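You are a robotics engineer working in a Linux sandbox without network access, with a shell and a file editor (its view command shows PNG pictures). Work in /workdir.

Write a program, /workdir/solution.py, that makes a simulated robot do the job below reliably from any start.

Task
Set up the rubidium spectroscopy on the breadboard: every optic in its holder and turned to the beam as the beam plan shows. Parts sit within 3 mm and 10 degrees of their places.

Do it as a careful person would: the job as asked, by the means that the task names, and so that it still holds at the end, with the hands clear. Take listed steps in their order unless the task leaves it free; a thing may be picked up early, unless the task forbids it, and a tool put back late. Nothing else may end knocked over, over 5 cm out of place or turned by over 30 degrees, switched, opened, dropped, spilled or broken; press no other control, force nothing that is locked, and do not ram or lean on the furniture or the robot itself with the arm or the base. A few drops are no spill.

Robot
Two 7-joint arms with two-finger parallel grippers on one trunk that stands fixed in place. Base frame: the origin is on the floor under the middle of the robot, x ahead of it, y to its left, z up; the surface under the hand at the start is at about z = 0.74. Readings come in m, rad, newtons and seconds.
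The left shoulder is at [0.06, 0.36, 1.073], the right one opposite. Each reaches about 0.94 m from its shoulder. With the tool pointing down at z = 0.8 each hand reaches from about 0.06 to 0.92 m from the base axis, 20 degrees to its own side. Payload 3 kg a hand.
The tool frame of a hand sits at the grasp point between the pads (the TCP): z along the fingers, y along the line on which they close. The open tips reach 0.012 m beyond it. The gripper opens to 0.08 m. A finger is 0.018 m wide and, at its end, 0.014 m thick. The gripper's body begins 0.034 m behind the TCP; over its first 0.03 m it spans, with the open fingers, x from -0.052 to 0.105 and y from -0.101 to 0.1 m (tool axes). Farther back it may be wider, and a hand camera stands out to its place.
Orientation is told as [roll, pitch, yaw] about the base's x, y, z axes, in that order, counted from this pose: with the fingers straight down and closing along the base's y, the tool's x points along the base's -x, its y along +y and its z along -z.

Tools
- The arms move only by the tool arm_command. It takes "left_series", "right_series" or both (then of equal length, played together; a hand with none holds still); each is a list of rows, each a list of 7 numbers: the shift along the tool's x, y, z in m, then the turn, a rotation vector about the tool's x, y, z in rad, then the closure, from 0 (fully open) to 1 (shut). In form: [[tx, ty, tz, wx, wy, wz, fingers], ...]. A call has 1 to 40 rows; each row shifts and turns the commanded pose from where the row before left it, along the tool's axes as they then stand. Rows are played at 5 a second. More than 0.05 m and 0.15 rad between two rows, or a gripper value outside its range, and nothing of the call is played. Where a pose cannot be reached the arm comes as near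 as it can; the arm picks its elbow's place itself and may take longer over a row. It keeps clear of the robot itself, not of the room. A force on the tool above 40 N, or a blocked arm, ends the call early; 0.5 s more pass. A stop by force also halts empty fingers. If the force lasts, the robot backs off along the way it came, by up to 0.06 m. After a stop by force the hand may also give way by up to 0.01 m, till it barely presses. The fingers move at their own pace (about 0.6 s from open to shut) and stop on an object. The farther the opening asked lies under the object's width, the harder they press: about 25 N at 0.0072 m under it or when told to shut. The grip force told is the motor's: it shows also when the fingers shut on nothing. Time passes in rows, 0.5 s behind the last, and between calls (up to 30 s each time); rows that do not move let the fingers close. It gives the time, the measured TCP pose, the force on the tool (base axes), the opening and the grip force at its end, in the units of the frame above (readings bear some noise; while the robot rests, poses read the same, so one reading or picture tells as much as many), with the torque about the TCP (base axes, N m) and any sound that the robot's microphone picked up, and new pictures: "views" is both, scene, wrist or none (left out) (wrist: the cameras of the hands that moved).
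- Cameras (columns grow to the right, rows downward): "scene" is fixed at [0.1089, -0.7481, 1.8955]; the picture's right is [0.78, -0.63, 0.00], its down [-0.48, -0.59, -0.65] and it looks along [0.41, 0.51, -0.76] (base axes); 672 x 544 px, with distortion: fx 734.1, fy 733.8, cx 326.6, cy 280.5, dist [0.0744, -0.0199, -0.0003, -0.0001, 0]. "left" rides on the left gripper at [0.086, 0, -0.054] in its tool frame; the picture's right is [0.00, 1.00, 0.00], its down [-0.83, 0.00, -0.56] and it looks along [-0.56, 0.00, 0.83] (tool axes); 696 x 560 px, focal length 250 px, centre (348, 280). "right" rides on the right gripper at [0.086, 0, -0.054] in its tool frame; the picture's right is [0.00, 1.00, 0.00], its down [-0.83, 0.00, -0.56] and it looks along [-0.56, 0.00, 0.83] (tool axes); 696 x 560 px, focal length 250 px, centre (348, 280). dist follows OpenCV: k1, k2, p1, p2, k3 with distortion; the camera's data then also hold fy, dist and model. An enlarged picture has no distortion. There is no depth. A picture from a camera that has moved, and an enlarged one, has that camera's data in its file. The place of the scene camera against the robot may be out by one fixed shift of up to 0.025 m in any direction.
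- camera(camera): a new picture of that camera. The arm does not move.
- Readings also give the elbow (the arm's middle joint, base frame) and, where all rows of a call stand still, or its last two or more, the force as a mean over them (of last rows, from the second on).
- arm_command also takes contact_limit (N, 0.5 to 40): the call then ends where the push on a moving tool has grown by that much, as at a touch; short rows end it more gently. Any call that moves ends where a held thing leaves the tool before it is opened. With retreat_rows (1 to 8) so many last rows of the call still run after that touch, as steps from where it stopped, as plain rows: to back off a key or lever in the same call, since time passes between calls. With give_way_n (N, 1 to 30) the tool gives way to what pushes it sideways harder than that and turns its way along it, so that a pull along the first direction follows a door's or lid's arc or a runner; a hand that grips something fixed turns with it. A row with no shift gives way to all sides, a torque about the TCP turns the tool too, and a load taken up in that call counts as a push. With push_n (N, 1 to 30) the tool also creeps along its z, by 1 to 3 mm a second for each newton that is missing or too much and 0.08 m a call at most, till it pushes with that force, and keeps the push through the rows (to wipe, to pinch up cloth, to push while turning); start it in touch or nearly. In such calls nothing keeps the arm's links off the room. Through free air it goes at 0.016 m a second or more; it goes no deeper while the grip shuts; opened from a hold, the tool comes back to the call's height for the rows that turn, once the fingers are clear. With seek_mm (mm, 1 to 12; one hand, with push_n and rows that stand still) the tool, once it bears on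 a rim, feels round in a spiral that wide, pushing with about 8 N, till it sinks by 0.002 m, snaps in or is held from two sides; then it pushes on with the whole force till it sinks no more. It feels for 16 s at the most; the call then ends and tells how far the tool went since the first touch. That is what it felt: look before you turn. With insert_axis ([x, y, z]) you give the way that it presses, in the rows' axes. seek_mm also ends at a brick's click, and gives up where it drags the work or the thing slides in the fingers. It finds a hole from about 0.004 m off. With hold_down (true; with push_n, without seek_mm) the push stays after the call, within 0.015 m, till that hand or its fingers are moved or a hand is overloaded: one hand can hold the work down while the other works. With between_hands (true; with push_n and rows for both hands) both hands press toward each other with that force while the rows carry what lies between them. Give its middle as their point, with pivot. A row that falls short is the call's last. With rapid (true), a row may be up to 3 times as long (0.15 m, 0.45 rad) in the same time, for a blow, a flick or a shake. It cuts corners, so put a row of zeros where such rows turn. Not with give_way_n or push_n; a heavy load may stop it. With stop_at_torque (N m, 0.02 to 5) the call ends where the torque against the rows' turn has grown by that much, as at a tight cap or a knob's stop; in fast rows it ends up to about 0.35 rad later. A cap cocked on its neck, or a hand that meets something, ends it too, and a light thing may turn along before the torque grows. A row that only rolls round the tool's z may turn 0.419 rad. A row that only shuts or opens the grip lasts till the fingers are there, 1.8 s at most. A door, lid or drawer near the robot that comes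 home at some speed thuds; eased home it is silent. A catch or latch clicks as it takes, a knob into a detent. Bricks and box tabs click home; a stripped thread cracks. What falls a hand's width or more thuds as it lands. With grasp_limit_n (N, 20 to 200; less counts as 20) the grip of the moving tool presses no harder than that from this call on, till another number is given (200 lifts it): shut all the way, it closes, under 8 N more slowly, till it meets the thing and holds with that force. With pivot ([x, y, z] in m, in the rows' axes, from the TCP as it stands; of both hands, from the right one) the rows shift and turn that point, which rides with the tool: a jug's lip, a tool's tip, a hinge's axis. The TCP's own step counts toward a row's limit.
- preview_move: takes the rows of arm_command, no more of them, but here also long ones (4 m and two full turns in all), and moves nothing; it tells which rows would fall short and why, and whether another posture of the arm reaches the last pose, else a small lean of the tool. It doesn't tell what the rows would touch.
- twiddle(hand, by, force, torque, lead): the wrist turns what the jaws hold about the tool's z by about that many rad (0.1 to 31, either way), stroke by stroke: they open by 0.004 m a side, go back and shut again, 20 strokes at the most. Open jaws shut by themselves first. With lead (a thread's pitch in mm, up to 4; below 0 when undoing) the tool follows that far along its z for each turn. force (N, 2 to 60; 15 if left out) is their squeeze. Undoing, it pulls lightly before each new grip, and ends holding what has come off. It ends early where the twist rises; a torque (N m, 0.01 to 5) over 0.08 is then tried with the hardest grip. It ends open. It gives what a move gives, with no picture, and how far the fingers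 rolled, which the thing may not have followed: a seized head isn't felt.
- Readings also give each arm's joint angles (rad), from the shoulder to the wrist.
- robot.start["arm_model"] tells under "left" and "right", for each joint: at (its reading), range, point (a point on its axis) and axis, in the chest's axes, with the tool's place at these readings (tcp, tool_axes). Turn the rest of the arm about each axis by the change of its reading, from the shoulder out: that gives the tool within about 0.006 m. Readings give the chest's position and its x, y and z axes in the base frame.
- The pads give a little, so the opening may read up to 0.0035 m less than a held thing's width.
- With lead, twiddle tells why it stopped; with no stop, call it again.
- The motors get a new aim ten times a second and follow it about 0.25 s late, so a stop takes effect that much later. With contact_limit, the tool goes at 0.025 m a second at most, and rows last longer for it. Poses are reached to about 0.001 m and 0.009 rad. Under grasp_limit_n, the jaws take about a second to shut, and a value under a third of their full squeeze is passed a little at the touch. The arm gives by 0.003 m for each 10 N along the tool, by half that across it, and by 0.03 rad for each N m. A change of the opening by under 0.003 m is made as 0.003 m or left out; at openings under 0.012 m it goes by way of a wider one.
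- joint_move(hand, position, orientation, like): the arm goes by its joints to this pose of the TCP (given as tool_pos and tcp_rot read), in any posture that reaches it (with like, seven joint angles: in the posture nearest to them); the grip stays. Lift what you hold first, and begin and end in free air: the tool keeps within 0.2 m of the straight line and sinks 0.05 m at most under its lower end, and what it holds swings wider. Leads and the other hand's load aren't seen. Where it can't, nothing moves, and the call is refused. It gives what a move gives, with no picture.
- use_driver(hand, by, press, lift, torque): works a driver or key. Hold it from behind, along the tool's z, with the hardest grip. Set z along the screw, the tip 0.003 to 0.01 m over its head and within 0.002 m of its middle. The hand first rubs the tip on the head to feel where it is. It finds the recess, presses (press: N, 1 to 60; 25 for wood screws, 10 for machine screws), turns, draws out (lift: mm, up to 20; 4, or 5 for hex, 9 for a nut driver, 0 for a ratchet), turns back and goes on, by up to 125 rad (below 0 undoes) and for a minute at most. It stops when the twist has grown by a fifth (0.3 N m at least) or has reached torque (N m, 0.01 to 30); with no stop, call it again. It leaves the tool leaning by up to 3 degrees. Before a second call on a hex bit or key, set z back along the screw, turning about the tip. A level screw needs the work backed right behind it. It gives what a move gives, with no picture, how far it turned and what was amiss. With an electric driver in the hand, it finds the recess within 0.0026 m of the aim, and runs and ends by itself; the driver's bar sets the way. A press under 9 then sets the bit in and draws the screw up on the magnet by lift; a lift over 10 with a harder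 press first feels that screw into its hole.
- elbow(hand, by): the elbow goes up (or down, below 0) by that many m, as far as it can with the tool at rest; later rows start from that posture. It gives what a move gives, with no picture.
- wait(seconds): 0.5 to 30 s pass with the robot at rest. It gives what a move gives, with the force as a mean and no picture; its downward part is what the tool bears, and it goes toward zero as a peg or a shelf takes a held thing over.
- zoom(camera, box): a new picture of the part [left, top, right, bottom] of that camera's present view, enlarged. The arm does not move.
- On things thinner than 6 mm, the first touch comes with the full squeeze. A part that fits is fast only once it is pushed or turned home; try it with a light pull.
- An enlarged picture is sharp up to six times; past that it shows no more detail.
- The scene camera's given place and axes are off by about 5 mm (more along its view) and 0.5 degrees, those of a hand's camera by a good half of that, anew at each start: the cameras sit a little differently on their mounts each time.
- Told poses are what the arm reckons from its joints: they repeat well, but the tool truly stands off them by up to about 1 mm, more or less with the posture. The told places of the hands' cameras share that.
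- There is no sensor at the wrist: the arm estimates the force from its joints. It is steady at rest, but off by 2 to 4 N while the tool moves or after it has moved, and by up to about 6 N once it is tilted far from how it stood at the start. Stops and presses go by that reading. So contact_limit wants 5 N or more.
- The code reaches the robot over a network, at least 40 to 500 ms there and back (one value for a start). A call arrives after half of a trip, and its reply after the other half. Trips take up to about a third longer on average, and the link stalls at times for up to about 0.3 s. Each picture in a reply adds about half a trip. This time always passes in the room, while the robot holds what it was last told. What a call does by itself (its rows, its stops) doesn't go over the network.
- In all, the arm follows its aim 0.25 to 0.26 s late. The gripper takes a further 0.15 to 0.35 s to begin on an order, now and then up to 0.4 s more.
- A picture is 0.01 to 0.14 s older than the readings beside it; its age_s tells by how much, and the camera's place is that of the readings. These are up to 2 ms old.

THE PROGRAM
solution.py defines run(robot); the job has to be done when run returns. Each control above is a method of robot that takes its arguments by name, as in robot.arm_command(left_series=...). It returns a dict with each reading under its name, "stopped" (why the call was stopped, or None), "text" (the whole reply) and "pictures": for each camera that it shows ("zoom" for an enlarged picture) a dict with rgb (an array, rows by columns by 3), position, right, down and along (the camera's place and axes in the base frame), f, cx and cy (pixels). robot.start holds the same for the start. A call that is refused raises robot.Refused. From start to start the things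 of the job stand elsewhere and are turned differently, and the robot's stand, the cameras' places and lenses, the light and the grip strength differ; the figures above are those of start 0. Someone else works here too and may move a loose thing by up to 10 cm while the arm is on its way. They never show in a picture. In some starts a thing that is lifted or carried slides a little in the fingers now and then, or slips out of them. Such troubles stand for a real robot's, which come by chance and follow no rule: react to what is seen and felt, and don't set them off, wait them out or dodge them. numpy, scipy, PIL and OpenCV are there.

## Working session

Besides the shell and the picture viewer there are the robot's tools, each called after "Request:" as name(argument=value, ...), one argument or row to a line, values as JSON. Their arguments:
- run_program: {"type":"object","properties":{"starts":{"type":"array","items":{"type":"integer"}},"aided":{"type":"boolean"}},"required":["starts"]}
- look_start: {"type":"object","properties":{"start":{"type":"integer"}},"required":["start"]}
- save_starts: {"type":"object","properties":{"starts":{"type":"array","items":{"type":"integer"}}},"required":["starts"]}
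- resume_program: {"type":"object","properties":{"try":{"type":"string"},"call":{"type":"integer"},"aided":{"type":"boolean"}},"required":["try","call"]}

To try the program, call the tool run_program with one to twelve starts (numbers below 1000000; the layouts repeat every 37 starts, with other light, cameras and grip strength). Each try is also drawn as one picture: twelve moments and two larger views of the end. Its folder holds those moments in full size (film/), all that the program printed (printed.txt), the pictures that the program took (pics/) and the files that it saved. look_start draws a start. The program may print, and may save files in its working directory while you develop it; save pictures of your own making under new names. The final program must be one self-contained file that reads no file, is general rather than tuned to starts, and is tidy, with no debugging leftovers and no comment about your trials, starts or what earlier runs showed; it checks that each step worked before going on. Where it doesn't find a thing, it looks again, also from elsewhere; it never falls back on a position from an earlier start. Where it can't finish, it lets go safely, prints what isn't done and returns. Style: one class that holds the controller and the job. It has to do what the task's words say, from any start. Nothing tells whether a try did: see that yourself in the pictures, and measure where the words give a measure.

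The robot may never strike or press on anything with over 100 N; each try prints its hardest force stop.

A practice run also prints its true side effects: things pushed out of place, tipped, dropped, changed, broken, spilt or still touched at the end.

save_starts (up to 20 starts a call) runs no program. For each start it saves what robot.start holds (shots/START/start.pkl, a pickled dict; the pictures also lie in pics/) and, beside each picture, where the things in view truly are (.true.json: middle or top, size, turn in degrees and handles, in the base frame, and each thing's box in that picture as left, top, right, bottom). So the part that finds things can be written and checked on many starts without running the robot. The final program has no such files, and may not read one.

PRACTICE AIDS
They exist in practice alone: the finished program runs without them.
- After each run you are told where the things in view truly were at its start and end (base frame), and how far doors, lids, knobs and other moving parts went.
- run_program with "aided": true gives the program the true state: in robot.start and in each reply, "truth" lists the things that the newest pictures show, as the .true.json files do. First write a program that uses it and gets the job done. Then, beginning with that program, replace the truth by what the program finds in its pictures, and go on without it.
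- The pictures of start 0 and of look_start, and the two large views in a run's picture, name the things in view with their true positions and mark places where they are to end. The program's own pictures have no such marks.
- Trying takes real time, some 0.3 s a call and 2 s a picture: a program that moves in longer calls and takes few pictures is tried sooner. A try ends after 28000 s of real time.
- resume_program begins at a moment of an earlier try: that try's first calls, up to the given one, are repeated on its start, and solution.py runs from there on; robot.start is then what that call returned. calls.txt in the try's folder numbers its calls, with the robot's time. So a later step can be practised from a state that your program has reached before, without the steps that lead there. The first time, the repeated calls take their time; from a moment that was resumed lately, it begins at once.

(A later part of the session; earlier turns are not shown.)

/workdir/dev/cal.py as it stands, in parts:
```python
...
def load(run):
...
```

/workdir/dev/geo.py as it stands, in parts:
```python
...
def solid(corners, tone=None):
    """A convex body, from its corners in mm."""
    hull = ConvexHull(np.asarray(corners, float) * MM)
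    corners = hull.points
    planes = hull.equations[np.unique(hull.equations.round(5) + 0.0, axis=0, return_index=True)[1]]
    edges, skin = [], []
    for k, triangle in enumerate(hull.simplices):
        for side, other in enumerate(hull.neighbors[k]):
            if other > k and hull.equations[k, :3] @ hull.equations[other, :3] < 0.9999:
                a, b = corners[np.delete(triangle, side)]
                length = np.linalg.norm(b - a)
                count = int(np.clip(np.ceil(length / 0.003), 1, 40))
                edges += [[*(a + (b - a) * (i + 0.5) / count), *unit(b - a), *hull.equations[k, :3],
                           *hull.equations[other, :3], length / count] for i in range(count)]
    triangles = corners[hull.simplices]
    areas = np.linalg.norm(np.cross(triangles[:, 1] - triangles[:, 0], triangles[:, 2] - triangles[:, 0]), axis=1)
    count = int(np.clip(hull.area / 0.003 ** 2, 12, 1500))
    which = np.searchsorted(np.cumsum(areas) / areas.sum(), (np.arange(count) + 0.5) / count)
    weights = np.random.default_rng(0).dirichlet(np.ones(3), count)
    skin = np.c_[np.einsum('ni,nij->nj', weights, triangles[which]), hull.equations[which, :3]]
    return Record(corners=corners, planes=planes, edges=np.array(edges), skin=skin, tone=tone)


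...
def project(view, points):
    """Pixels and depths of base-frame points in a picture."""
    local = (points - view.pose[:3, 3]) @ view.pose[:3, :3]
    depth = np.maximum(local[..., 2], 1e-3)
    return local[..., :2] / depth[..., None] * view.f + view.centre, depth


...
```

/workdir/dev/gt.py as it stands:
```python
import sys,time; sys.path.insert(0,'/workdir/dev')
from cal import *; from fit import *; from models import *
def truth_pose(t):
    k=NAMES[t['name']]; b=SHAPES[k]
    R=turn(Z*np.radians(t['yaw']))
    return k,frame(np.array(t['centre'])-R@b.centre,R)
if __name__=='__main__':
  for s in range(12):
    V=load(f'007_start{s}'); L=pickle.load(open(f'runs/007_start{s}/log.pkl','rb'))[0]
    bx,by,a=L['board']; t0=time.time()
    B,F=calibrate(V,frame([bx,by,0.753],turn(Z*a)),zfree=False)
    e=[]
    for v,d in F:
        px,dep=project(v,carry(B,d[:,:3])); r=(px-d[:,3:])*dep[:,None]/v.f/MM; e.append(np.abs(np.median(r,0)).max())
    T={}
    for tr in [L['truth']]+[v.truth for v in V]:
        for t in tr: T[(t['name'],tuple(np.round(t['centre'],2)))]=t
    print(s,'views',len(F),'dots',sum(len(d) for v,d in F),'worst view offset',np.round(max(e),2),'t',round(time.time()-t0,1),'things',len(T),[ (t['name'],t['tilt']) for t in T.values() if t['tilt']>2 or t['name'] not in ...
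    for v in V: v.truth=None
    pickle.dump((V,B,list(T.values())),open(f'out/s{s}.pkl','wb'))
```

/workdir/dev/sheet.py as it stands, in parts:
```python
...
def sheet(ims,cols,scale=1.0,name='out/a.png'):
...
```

View /workdir/out/a.png

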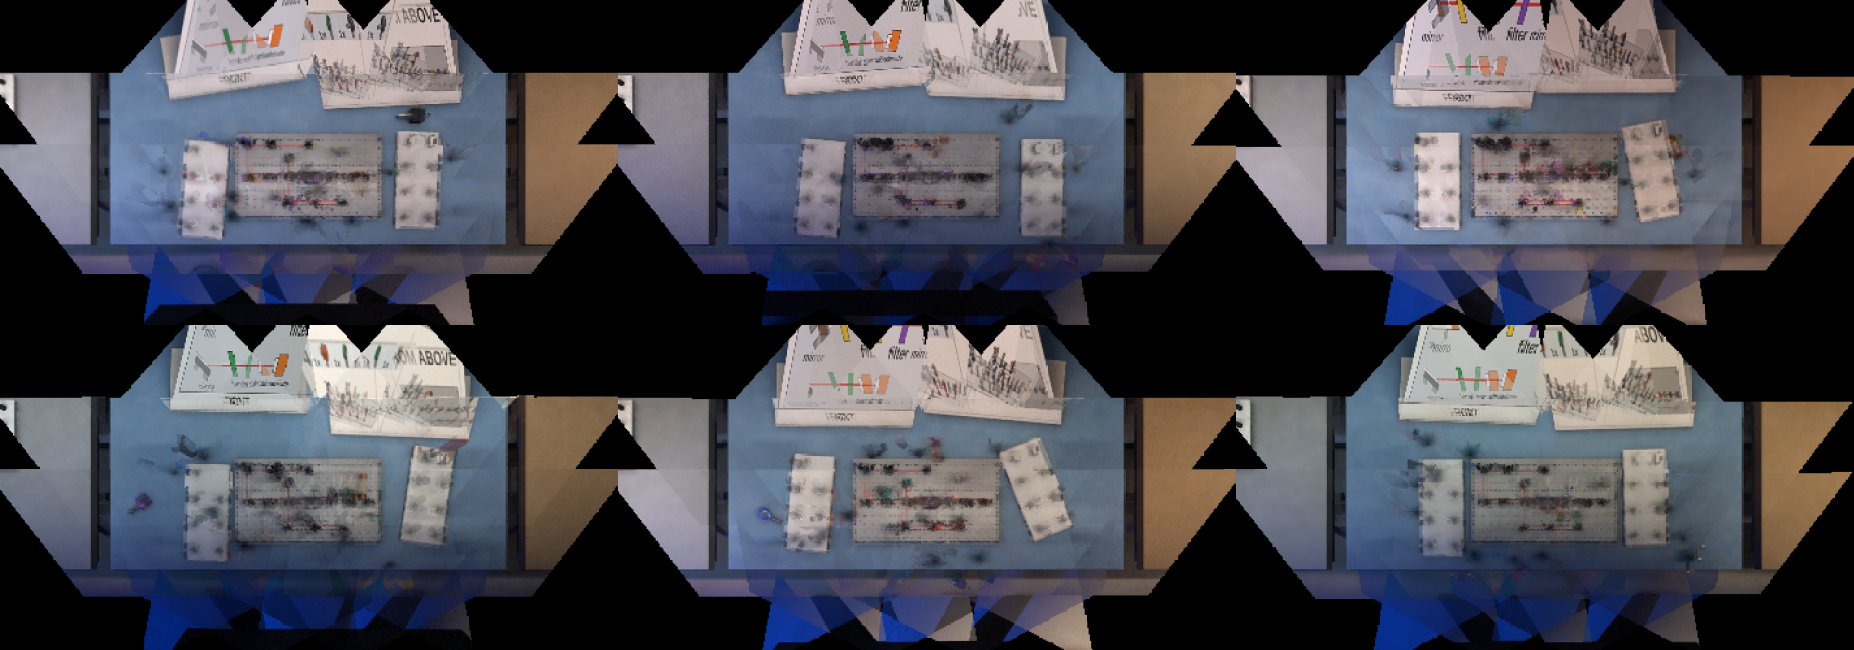

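```bash
mkdir -p /workdir/src && cd /workdir
python - <<'E'
import sys; sys.path.insert(0,'dev')
from gt import *; from sheet import *
V,B,T=pickle.load(open('out/s0.pkl','rb'))
print([t for t in T if t['name'] not in NAMES])
im=cv2.imread('start0/pics/000_scene.png')[:,:,::-1]
V2,B2,T2=pickle.load(open('out/s3.pkl','rb'))
sheet([cv2.resize(im,None,fx=1.3,fy=1.3),cv2.resize(V2[6].rgb,None,fx=1.3,fy=1.3)],2,1)
E
```

```text
[{'name': 'post stand', 'centre': [0.599, 0.276, 0.755], 'size': [0.132, 0.29, 0.031], 'yaw': -95.0, 'tilt': 0, 'foot_top_z': [0.74, 0.771]}, {'name': 'post stand', 'centre': [0.628, -0.372, 0.755], 'size': [0.132, 0.29, 0.031], 'yaw': -92.0, 'tilt': 0, 'foot_top_z': [0.74, 0.771]}, {'name': 'spectroscopy leaflet', 'centre': [0.949, -0.294, 0.873], 'size': [0.42, 0.193, 0.265], 'yaw': -87.0, 'tilt': 0, 'foot_top_z': [0.74, 1.005]}, {'name': 'beam plan', 'centre': [0.999, 0.194, 0.873], 'size': [0.42, 0.19, 0.265], 'yaw': -81.0, 'tilt': 0, 'foot_top_z': [0.74, 1.005]}]
```

View /workdir/out/a.png

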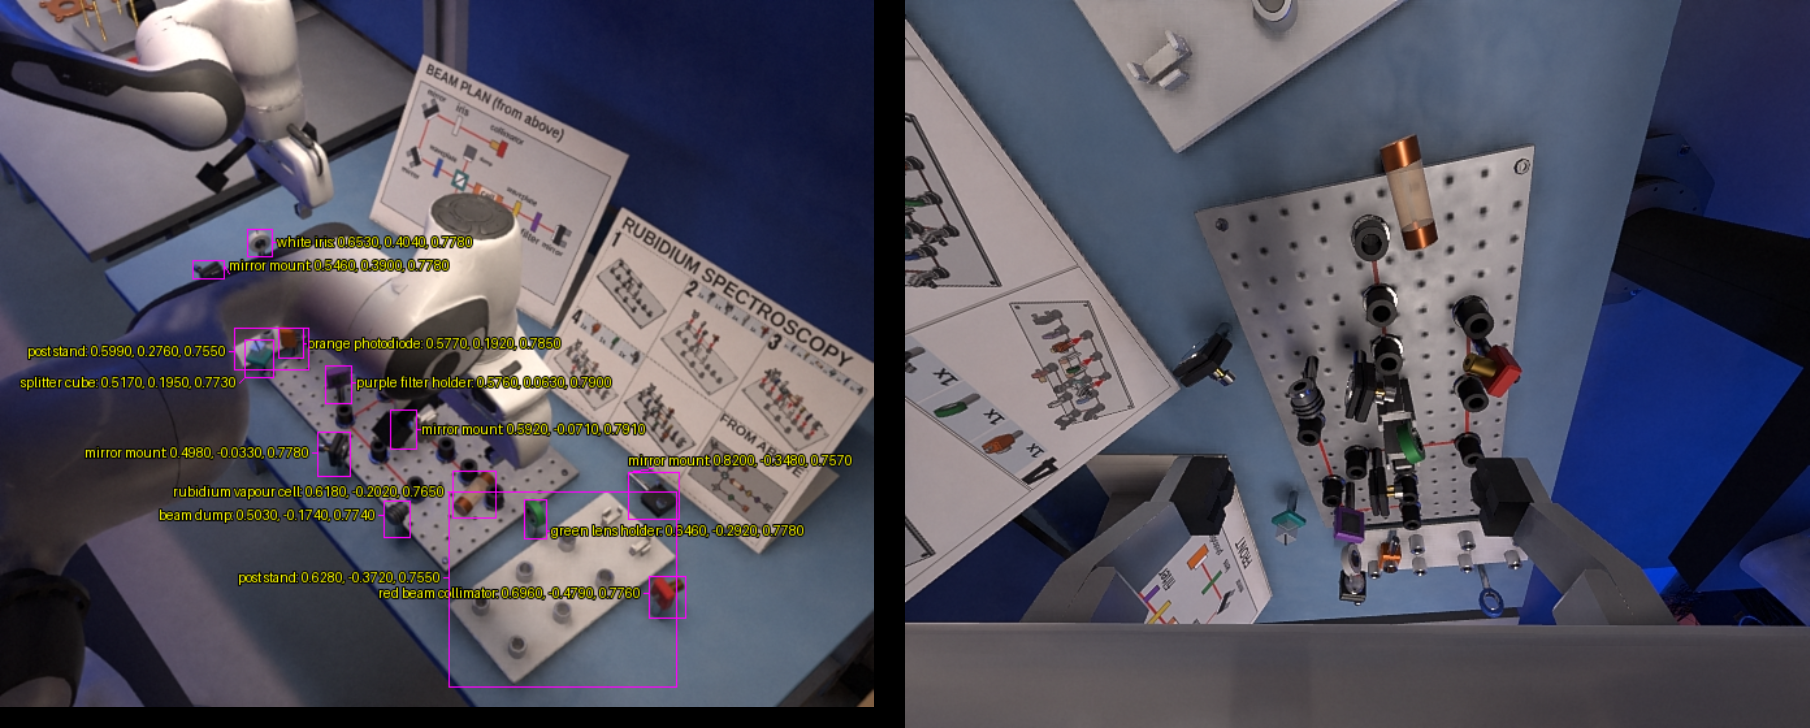

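View /workdir/runs/003_start0/pics/001_zoom.png

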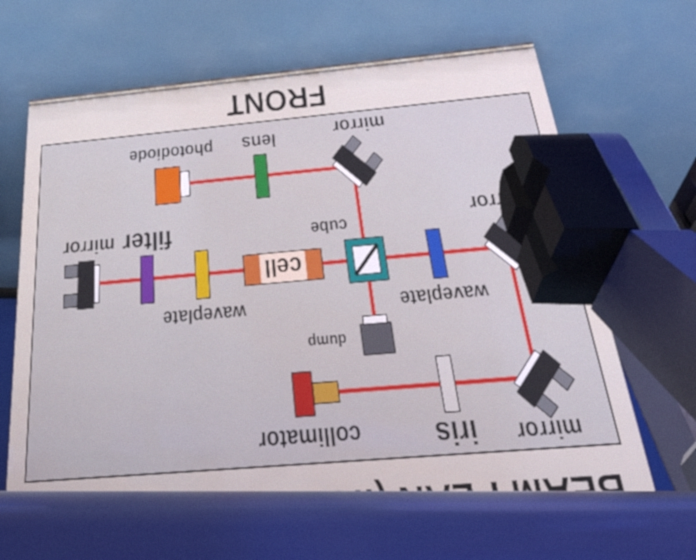

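```bash
cd /workdir && cat > src/a_geometry.py <<'E'
"""Sets up the rubidium spectroscopy on the breadboard.

The hand cameras find the board, the stands, the cards and the fourteen optics by matching solid models to the
pictures. Each optic is then measured from close by, taken with a grasp that clears its neighbours, measured again in
the fingers, lowered into its holder and checked. Lengths are in metres unless a table says millimetres.
"""
from functools import lru_cache
from itertools import product
from types import SimpleNamespace as Record

import cv2
import numpy as np
from scipy.ndimage import maximum_filter
from scipy.optimize import least_squares
from scipy.spatial import ConvexHull
from scipy.spatial.transform import Rotation

MM = 0.001
X, Y, Z = np.eye(3)


# ---------------------------------------------------------------- poses and solids

def length(vectors):
    return np.linalg.norm(vectors, axis=-1)


def unit(vectors):
    return vectors / np.maximum(length(vectors), 1e-12)[..., None]


def turn(vectors):
    """Rotation matrices from rotation vectors."""
    vectors = np.asarray(vectors, float)
    return Rotation.from_rotvec(vectors.reshape(-1, 3)).as_matrix().reshape(*vectors.shape, 3)


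def turn_of(matrices):
    return Rotation.from_matrix(matrices.reshape(-1, 3, 3)).as_rotvec().reshape(matrices.shape[:-1])


def about(axis, degrees):
    return turn(np.radians(degrees)[..., None] * axis)


def swing(start, end):
    """The least rotation that takes one direction to another."""
    axis = np.cross(start, end)
    if length(axis) < 1e-6:
        axis = np.cross(start, [0.36, 0.48, 0.8])
    return turn(unit(axis) * np.arctan2(length(np.cross(start, end)), start @ end))


def frame(position=(0, 0, 0), axes=np.eye(3)):
    position = np.asarray(position, float)
    pose = np.zeros(np.broadcast_shapes(position.shape[:-1], axes.shape[:-2]) + (4, 4))
    pose[..., :3, :3], pose[..., :3, 3], pose[..., 3, 3] = axes, position, 1
    return pose


def place(pose):
    return pose[..., :3, 3]


def axes_of(pose):
    return pose[..., :3, :3]


def inverse(pose):
    back = np.swapaxes(axes_of(pose), -1, -2)
    return frame(-(back @ place(pose)[..., None])[..., 0], back)


def carry(pose, points):
    """Points moved by a pose, or by each of several poses."""
    shift = place(pose) if pose.ndim == 2 or np.ndim(points) == 1 else place(pose)[..., None, :]
    return points @ np.swapaxes(axes_of(pose), -1, -2) + shift


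def nudged(pose, change, pivot):
    """A pose shifted by change[:3] and turned by change[3:] about a pivot."""
    return frame(pivot + change[..., :3], turn(change[..., 3:])) @ frame(-pivot) @ pose


def evenly(weights, count):
    """Indices spread over a list in proportion to its weights."""
    total = np.cumsum(weights + 1e-15)
    return np.searchsorted(total, (np.arange(count) + 0.5) / count * total[-1])


def solid(corners, tone):
    """A convex solid, from its corners in millimetres, with samples of its edges and of its skin."""
    hull = ConvexHull(np.asarray(corners, float) * MM)
    corners, normals = hull.points, hull.equations[:, :3]
    edges = []
    for face, triangle in enumerate(hull.simplices):
        for side, other in enumerate(hull.neighbors[face]):
            if other > face and normals[face] @ normals[other] < 0.9999:
                a, b = corners[np.delete(triangle, side)]
                count = int(np.clip(np.ceil(length(b - a) / 0.003), 1, 40))
                rest = [*unit(b - a), *normals[face], *normals[other], length(b - a) / count]
                edges += [[*(a + (b - a) * (step + 0.5) / count), *rest] for step in range(count)]
    triangles = corners[hull.simplices]
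    count = int(np.clip(hull.area / 0.003 ** 2, 12, 1000))
    faces = evenly(length(np.cross(triangles[:, 1] - triangles[:, 0], triangles[:, 2] - triangles[:, 0])), count)
    blend = np.random.default_rng(0).dirichlet(np.ones(3), count)
    skin = np.c_[np.einsum('ni,nij->nj', blend, triangles[faces]), normals[faces], np.full(count, hull.area / count)]
    planes = hull.equations[np.unique(hull.equations.round(5) + 0.0, axis=0, return_index=True)[1]]
    return Record(corners=corners, planes=planes, edges=np.array(edges), skin=skin, volume=hull.volume, tone=tone)


def box(centre, size, tone, chamfer=0.0):
    signs = np.array(list(product((-1, 1), repeat=3)))
    halves = np.array(size) / 2 - chamfer * (1 - np.eye(3)[:3 if chamfer else 1])
    return solid(np.concatenate([signs * half for half in halves]) + centre, tone)


def rod(centre, axis, diameter, span, tone, sides=24):
    angles = (np.arange(sides) + 0.5) * 2 * np.pi / sides
    rim = (np.outer(np.cos(angles), np.roll(axis, 1)) + np.outer(np.sin(angles), np.roll(axis, 2))) * diameter / 2
    return solid(np.concatenate([rim + axis * span / 2, rim - axis * span / 2]) + centre, tone)


def shape(*solids):
    """Several solids as one rigid body; its centre is that of its mass."""
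    most = max(len(s.planes) for s in solids)
    corners = np.concatenate([s.corners for s in solids])
    centre = np.average([s.corners.mean(0) for s in solids], 0, [s.volume for s in solids])
    return Record(solids=solids, corners=corners, centre=centre, radius=length(corners - centre).max(),
                  planes=np.array([np.resize(s.planes, (most, 4)) for s in solids]),
                  tones=np.array([s.tone for s in solids]),
                  edges=np.concatenate([s.edges for s in solids]),
                  edge_owner=np.concatenate([np.full(len(s.edges), k) for k, s in enumerate(solids)]),
                  skin=np.concatenate([s.skin for s in solids]),
                  skin_owner=np.concatenate([np.full(len(s.skin), k) for k, s in enumerate(solids)]))


def hidden(body, points, owners, eye):
    """Which points of a body are hidden from the eye by its other solids."""
    start = body.planes[..., :3] @ points.T + body.planes[..., 3:]
    end = (body.planes[..., :3] @ eye + body.planes[..., 3])[..., None]
    with np.errstate(divide='ignore', invalid='ignore'):
        at = start / (start - end)
    enter = np.where(start > 0, np.where(end > 0, 1, at), 0).max(1)
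    leave = np.where((start <= 0) & (end > 0), at, 1).min(1)
    blocked = (leave - enter > 2e-3) & (body.tones != 'glass')[:, None]
    blocked[owners, np.arange(len(points))] = False
    return blocked.any(0)


def outline(body, eye, most=300):
    """The visible edges of a body: points, the directions across them, and which of them are silhouettes."""
    edges = body.edges
    ray = eye - edges[:, :3]
    first, second = (ray * edges[:, 6:9]).sum(1) > 0, (ray * edges[:, 9:12]).sum(1) > 0
    rim = first != second
    crease = first & second & ((edges[:, 6:9] * edges[:, 9:12]).sum(1) < 0.8)
    keep = np.flatnonzero(rim | crease)
    keep = keep[np.unique(evenly(edges[keep, 12] * length(np.cross(edges[keep, 3:6], unit(ray[keep]))), most))]
    keep = keep[~hidden(body, edges[keep, :3], body.edge_owner[keep], eye)]
    across = unit(np.cross(edges[keep, 3:6], ray[keep]))
    across *= np.sign((across * (edges[keep, 6:9] + edges[keep, 9:12])).sum(1))[:, None]
    return edges[keep, :3], across, rim[keep]
E
cat > src/b_models.py <<'E'


# ---------------------------------------------------------------- the things on the bench (millimetres)

POST = rod((0, 0, 19), Z, 12.6, 38, 'steel')


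def ring(tone, diameter, inset, *more):
    return shape(rod((0, 0, 57), Y, diameter, 12, tone, 32), rod((0, 0, 57), Y, 24, 12.6, inset), POST, *more)


def cradle(x, y, axis_height, floor):
    """The two forks and end stops that carry the cell."""
    solids = []
    for side in (-1, 1):
        for shift, size, top in (((0, 27), (34, 8), -12.5), ((-15, 27), (4, 8), -0.5), ((15, 27), (4, 8), -0.5),
                                 ((0, 37.5), (16, 3), -6.5)):
            height = axis_height + top - floor
            solids.append(box((x + shift[0], y + side * shift[1], floor + height / 2), (*size, height), 'silver'))
    return solids


# An optic's frame: origin under its post, z up, its front towards -y. The cell lies along x.
SHAPES = {
    'collimator': shape(box((0, 0, 55), (30, 14, 34), 'red', 1.8), rod((0, -17.4, 57), Y, 16, 20.8, 'brass'),
                        rod((0, 12.4, 57), Y, 7.5, 10.8, 'steel', 8), POST),
    'iris': ring('silver', 38, 'black', rod((0, 0, 80), Z, 3.5, 8, 'steel', 8)),
    'mirror': shape(box((0, 2, 57), (38, 10, 38), 'black', 1.8), box((0, -7.7, 57), (36, 6.6, 36), 'black', 1.3),
                    rod((0, -11.4, 57), Y, 29, 1, 'steel'),
                    *[rod((-s, 18.4, 57 + s), Y, 12.5, 7.4, 'steel', 10) for s in (-12, 12)],
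                    *[rod((-s, 11, 57 + s), Y, 5, 8, 'brass', 8) for s in (-12, 12)], POST),
    'dump': shape(rod((0, 4, 57.3), Y, 22, 24, 'grey'), rod((0, -10, 57.3), Y, 21.6, 3.6, 'steel'),
                  *[rod((0, y, 57.3), Y, 27, 2, 'grey') for y in (1, 6, 11)],
                  box((0, 0, 43), (12, 12, 10), 'grey'), POST),
    'blue waveplate': ring('blue', 37.4, 'steel'),
    'yellow waveplate': ring('yellow', 37.4, 'steel'),
    'lens': ring('green', 37.6, 'steel'),
    'cube': shape(box((0, 0, 42), (34, 34, 8), 'teal', 1.8), box((0, 0, 56.3), (20, 20, 20.6), 'glass'),
                  solid([[s + t, s - t, z] for s in (-9.6, 9.6) for t in (-1, 1) for z in (66.2, 66.8)], 'black'),
                  POST),
    'cell': shape(*[rod((x, 0, 0), X, 25, 14.4, 'copper') for x in (-27.2, 27.2)],
                  rod((0, 0, 0), X, 24.6, 40, 'glass')),
    'filter': shape(box((0, 0, 56), (36, 10, 36), 'purple', 1.8), box((0, 0, 56), (24, 10.6, 24), 'black'), POST),
    'photodiode': shape(box((0, 0, 58.3), (32, 24, 40.6), 'orange', 2.8), rod((0, -16.3, 57), Y, 22, 8.6, 'steel'),
                        rod((0, 2, 84), Z, 9.4, 11, 'steel', 12), POST),
}
TWO_WAYS = ('iris', 'blue waveplate', 'yellow waveplate', 'lens', 'cube', 'cell', 'filter')

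# The beam plan in the leaflet's order: optic, place on the board (x away from the robot, y left), turn in degrees.
PLAN = (('collimator', 95, 0, 180), ('iris', 95, 115, 0), ('mirror', 95, 185, -45), ('dump', 55, 65, -90),
        ('mirror', 0, 185, 45), ('blue waveplate', 0, 125, 0), ('cube', 0, 65, 90), ('cell', 0, -8, 90),
        ('yellow waveplate', 0, -80, 0), ('filter', 0, -130, 0), ('mirror', 0, -185, 180),
        ('mirror', -78, 65, 45), ('lens', -78, -20, 0), ('photodiode', -78, -105, 180))
BEAM_LINES = (((95, 0), (95, 185)), ((95, 185), (0, 185)), ((0, 185), (0, -185)),
              ((55, 65), (-78, 65)), ((-78, 65), (-78, -105)))
HOLES = np.array([[(i - 4.5) * 25, (j - 8.5) * 25, 0] for i in range(10) for j in range(18)
                  if not (i in (0, 9) and j in (0, 17))]) * MM

TABLE_TOP, BOARD_TOP = 0.740, 0.753
TABLE = shape(box((145, 0, -23), (700, 1220, 20), 'table'))
BOARD = shape(box((0, 0, -6.5), (260, 450, 13), 'board'), *cradle(0, -8, 63, 0),
              *[rod((x, y, z / 2), Z, diameter, z, 'black', 16) for kind, x, y, _ in PLAN if kind != 'cell'
                for diameter, z in ((25, 30), (31, 5))])
SOCKETS = {1: [*product((-114, -38, 38), (-36, 36)), (114, 36)], -1: [*product((-114, -38, 38), (-36, 36))]}
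STANDS = {side: shape(box((0, 0, 5.5), (290, 132, 11), 'white'), *(cradle(110, 0, 31, 11) if side < 0 else ()),
                      *[rod((x, y, 21), Z, 22, 20, 'silver', 16) for x, y in SOCKETS[side]]) for side in SOCKETS}
CARD = shape(solid([(x, y, z) for x, z in ((0, 0), (96, 265), (192, 0)) for y in (-210, 210)], 'white'))

# Colours against the board's grey: log brightness, log red over green, log blue over green.
TONES = {'red': (-0.8, 0.87, 0.0), 'orange': (-0.6, 0.53, -0.55), 'copper': (-0.5, 0.38, -0.3),
         'brass': (-0.6, 0.18, -0.45), 'yellow': (-0.4, 0.14, -0.9), 'green': (-0.7, -0.64, -0.4),
         'teal': (-0.3, -0.62, 0.05), 'blue': (-0.5, -0.38, 0.66), 'purple': (-0.6, 0.34, 0.66),
         'black': (-1.35, -0.02, 0.08), 'grey': (-0.7, -0.02, 0.06), 'steel': (-0.7, -0.05, 0.12),
         'silver': (0.0, -0.03, 0.06), 'table': (-0.03, -0.21, 0.19), 'board': (0.1, 0.0, 0.0),
         'white': (0.35, -0.01, -0.02)}
E
python - <<'E'
import sys; sys.path.insert(0,'dev')
from gt import *; from sheet import *
exec(open('src/a_geometry.py').read()+open('src/b_models.py').read())
import fit
ims=[]
for s,i in ((3,4),(3,5),(3,11),(0,5)):
    V,B,T=pickle.load(open(f'out/s{s}.pkl','rb')); v=V[i]; im=None
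    def dr(b,P,im):
        pts,ac,rim=outline(b,carry(inverse(P),place(v.pose)),4000); px,d=project(v,carry(P,pts))
        for p in px[d>0.02]: cv2.circle(im,tuple(np.round(((p+.5)*1.5-.5)*16).astype(int)),12,(0,255,0),-1,cv2.LINE_AA,4)
    im=cv2.resize(v.rgb,None,fx=1.5,fy=1.5,interpolation=cv2.INTER_CUBIC)
    dr(BOARD,B,im); dr(TABLE,B,im)
    for t in T:
        if t['name']=='post stand': dr(STANDS[1 if t['centre'][1]>B[1,3] else -1],frame([*t['centre'][:2],.74],about(Z,t['yaw']+90)),im)
        elif t['name'] not in NAMES: dr(CARD,frame([*t['centre'][:2],.74],about(Z,t['yaw']+90))@frame([-.096,0,0]),im)
    ims.append(im[:650])
sheet(ims,2,.95)
E
```

```text
(no output)
```

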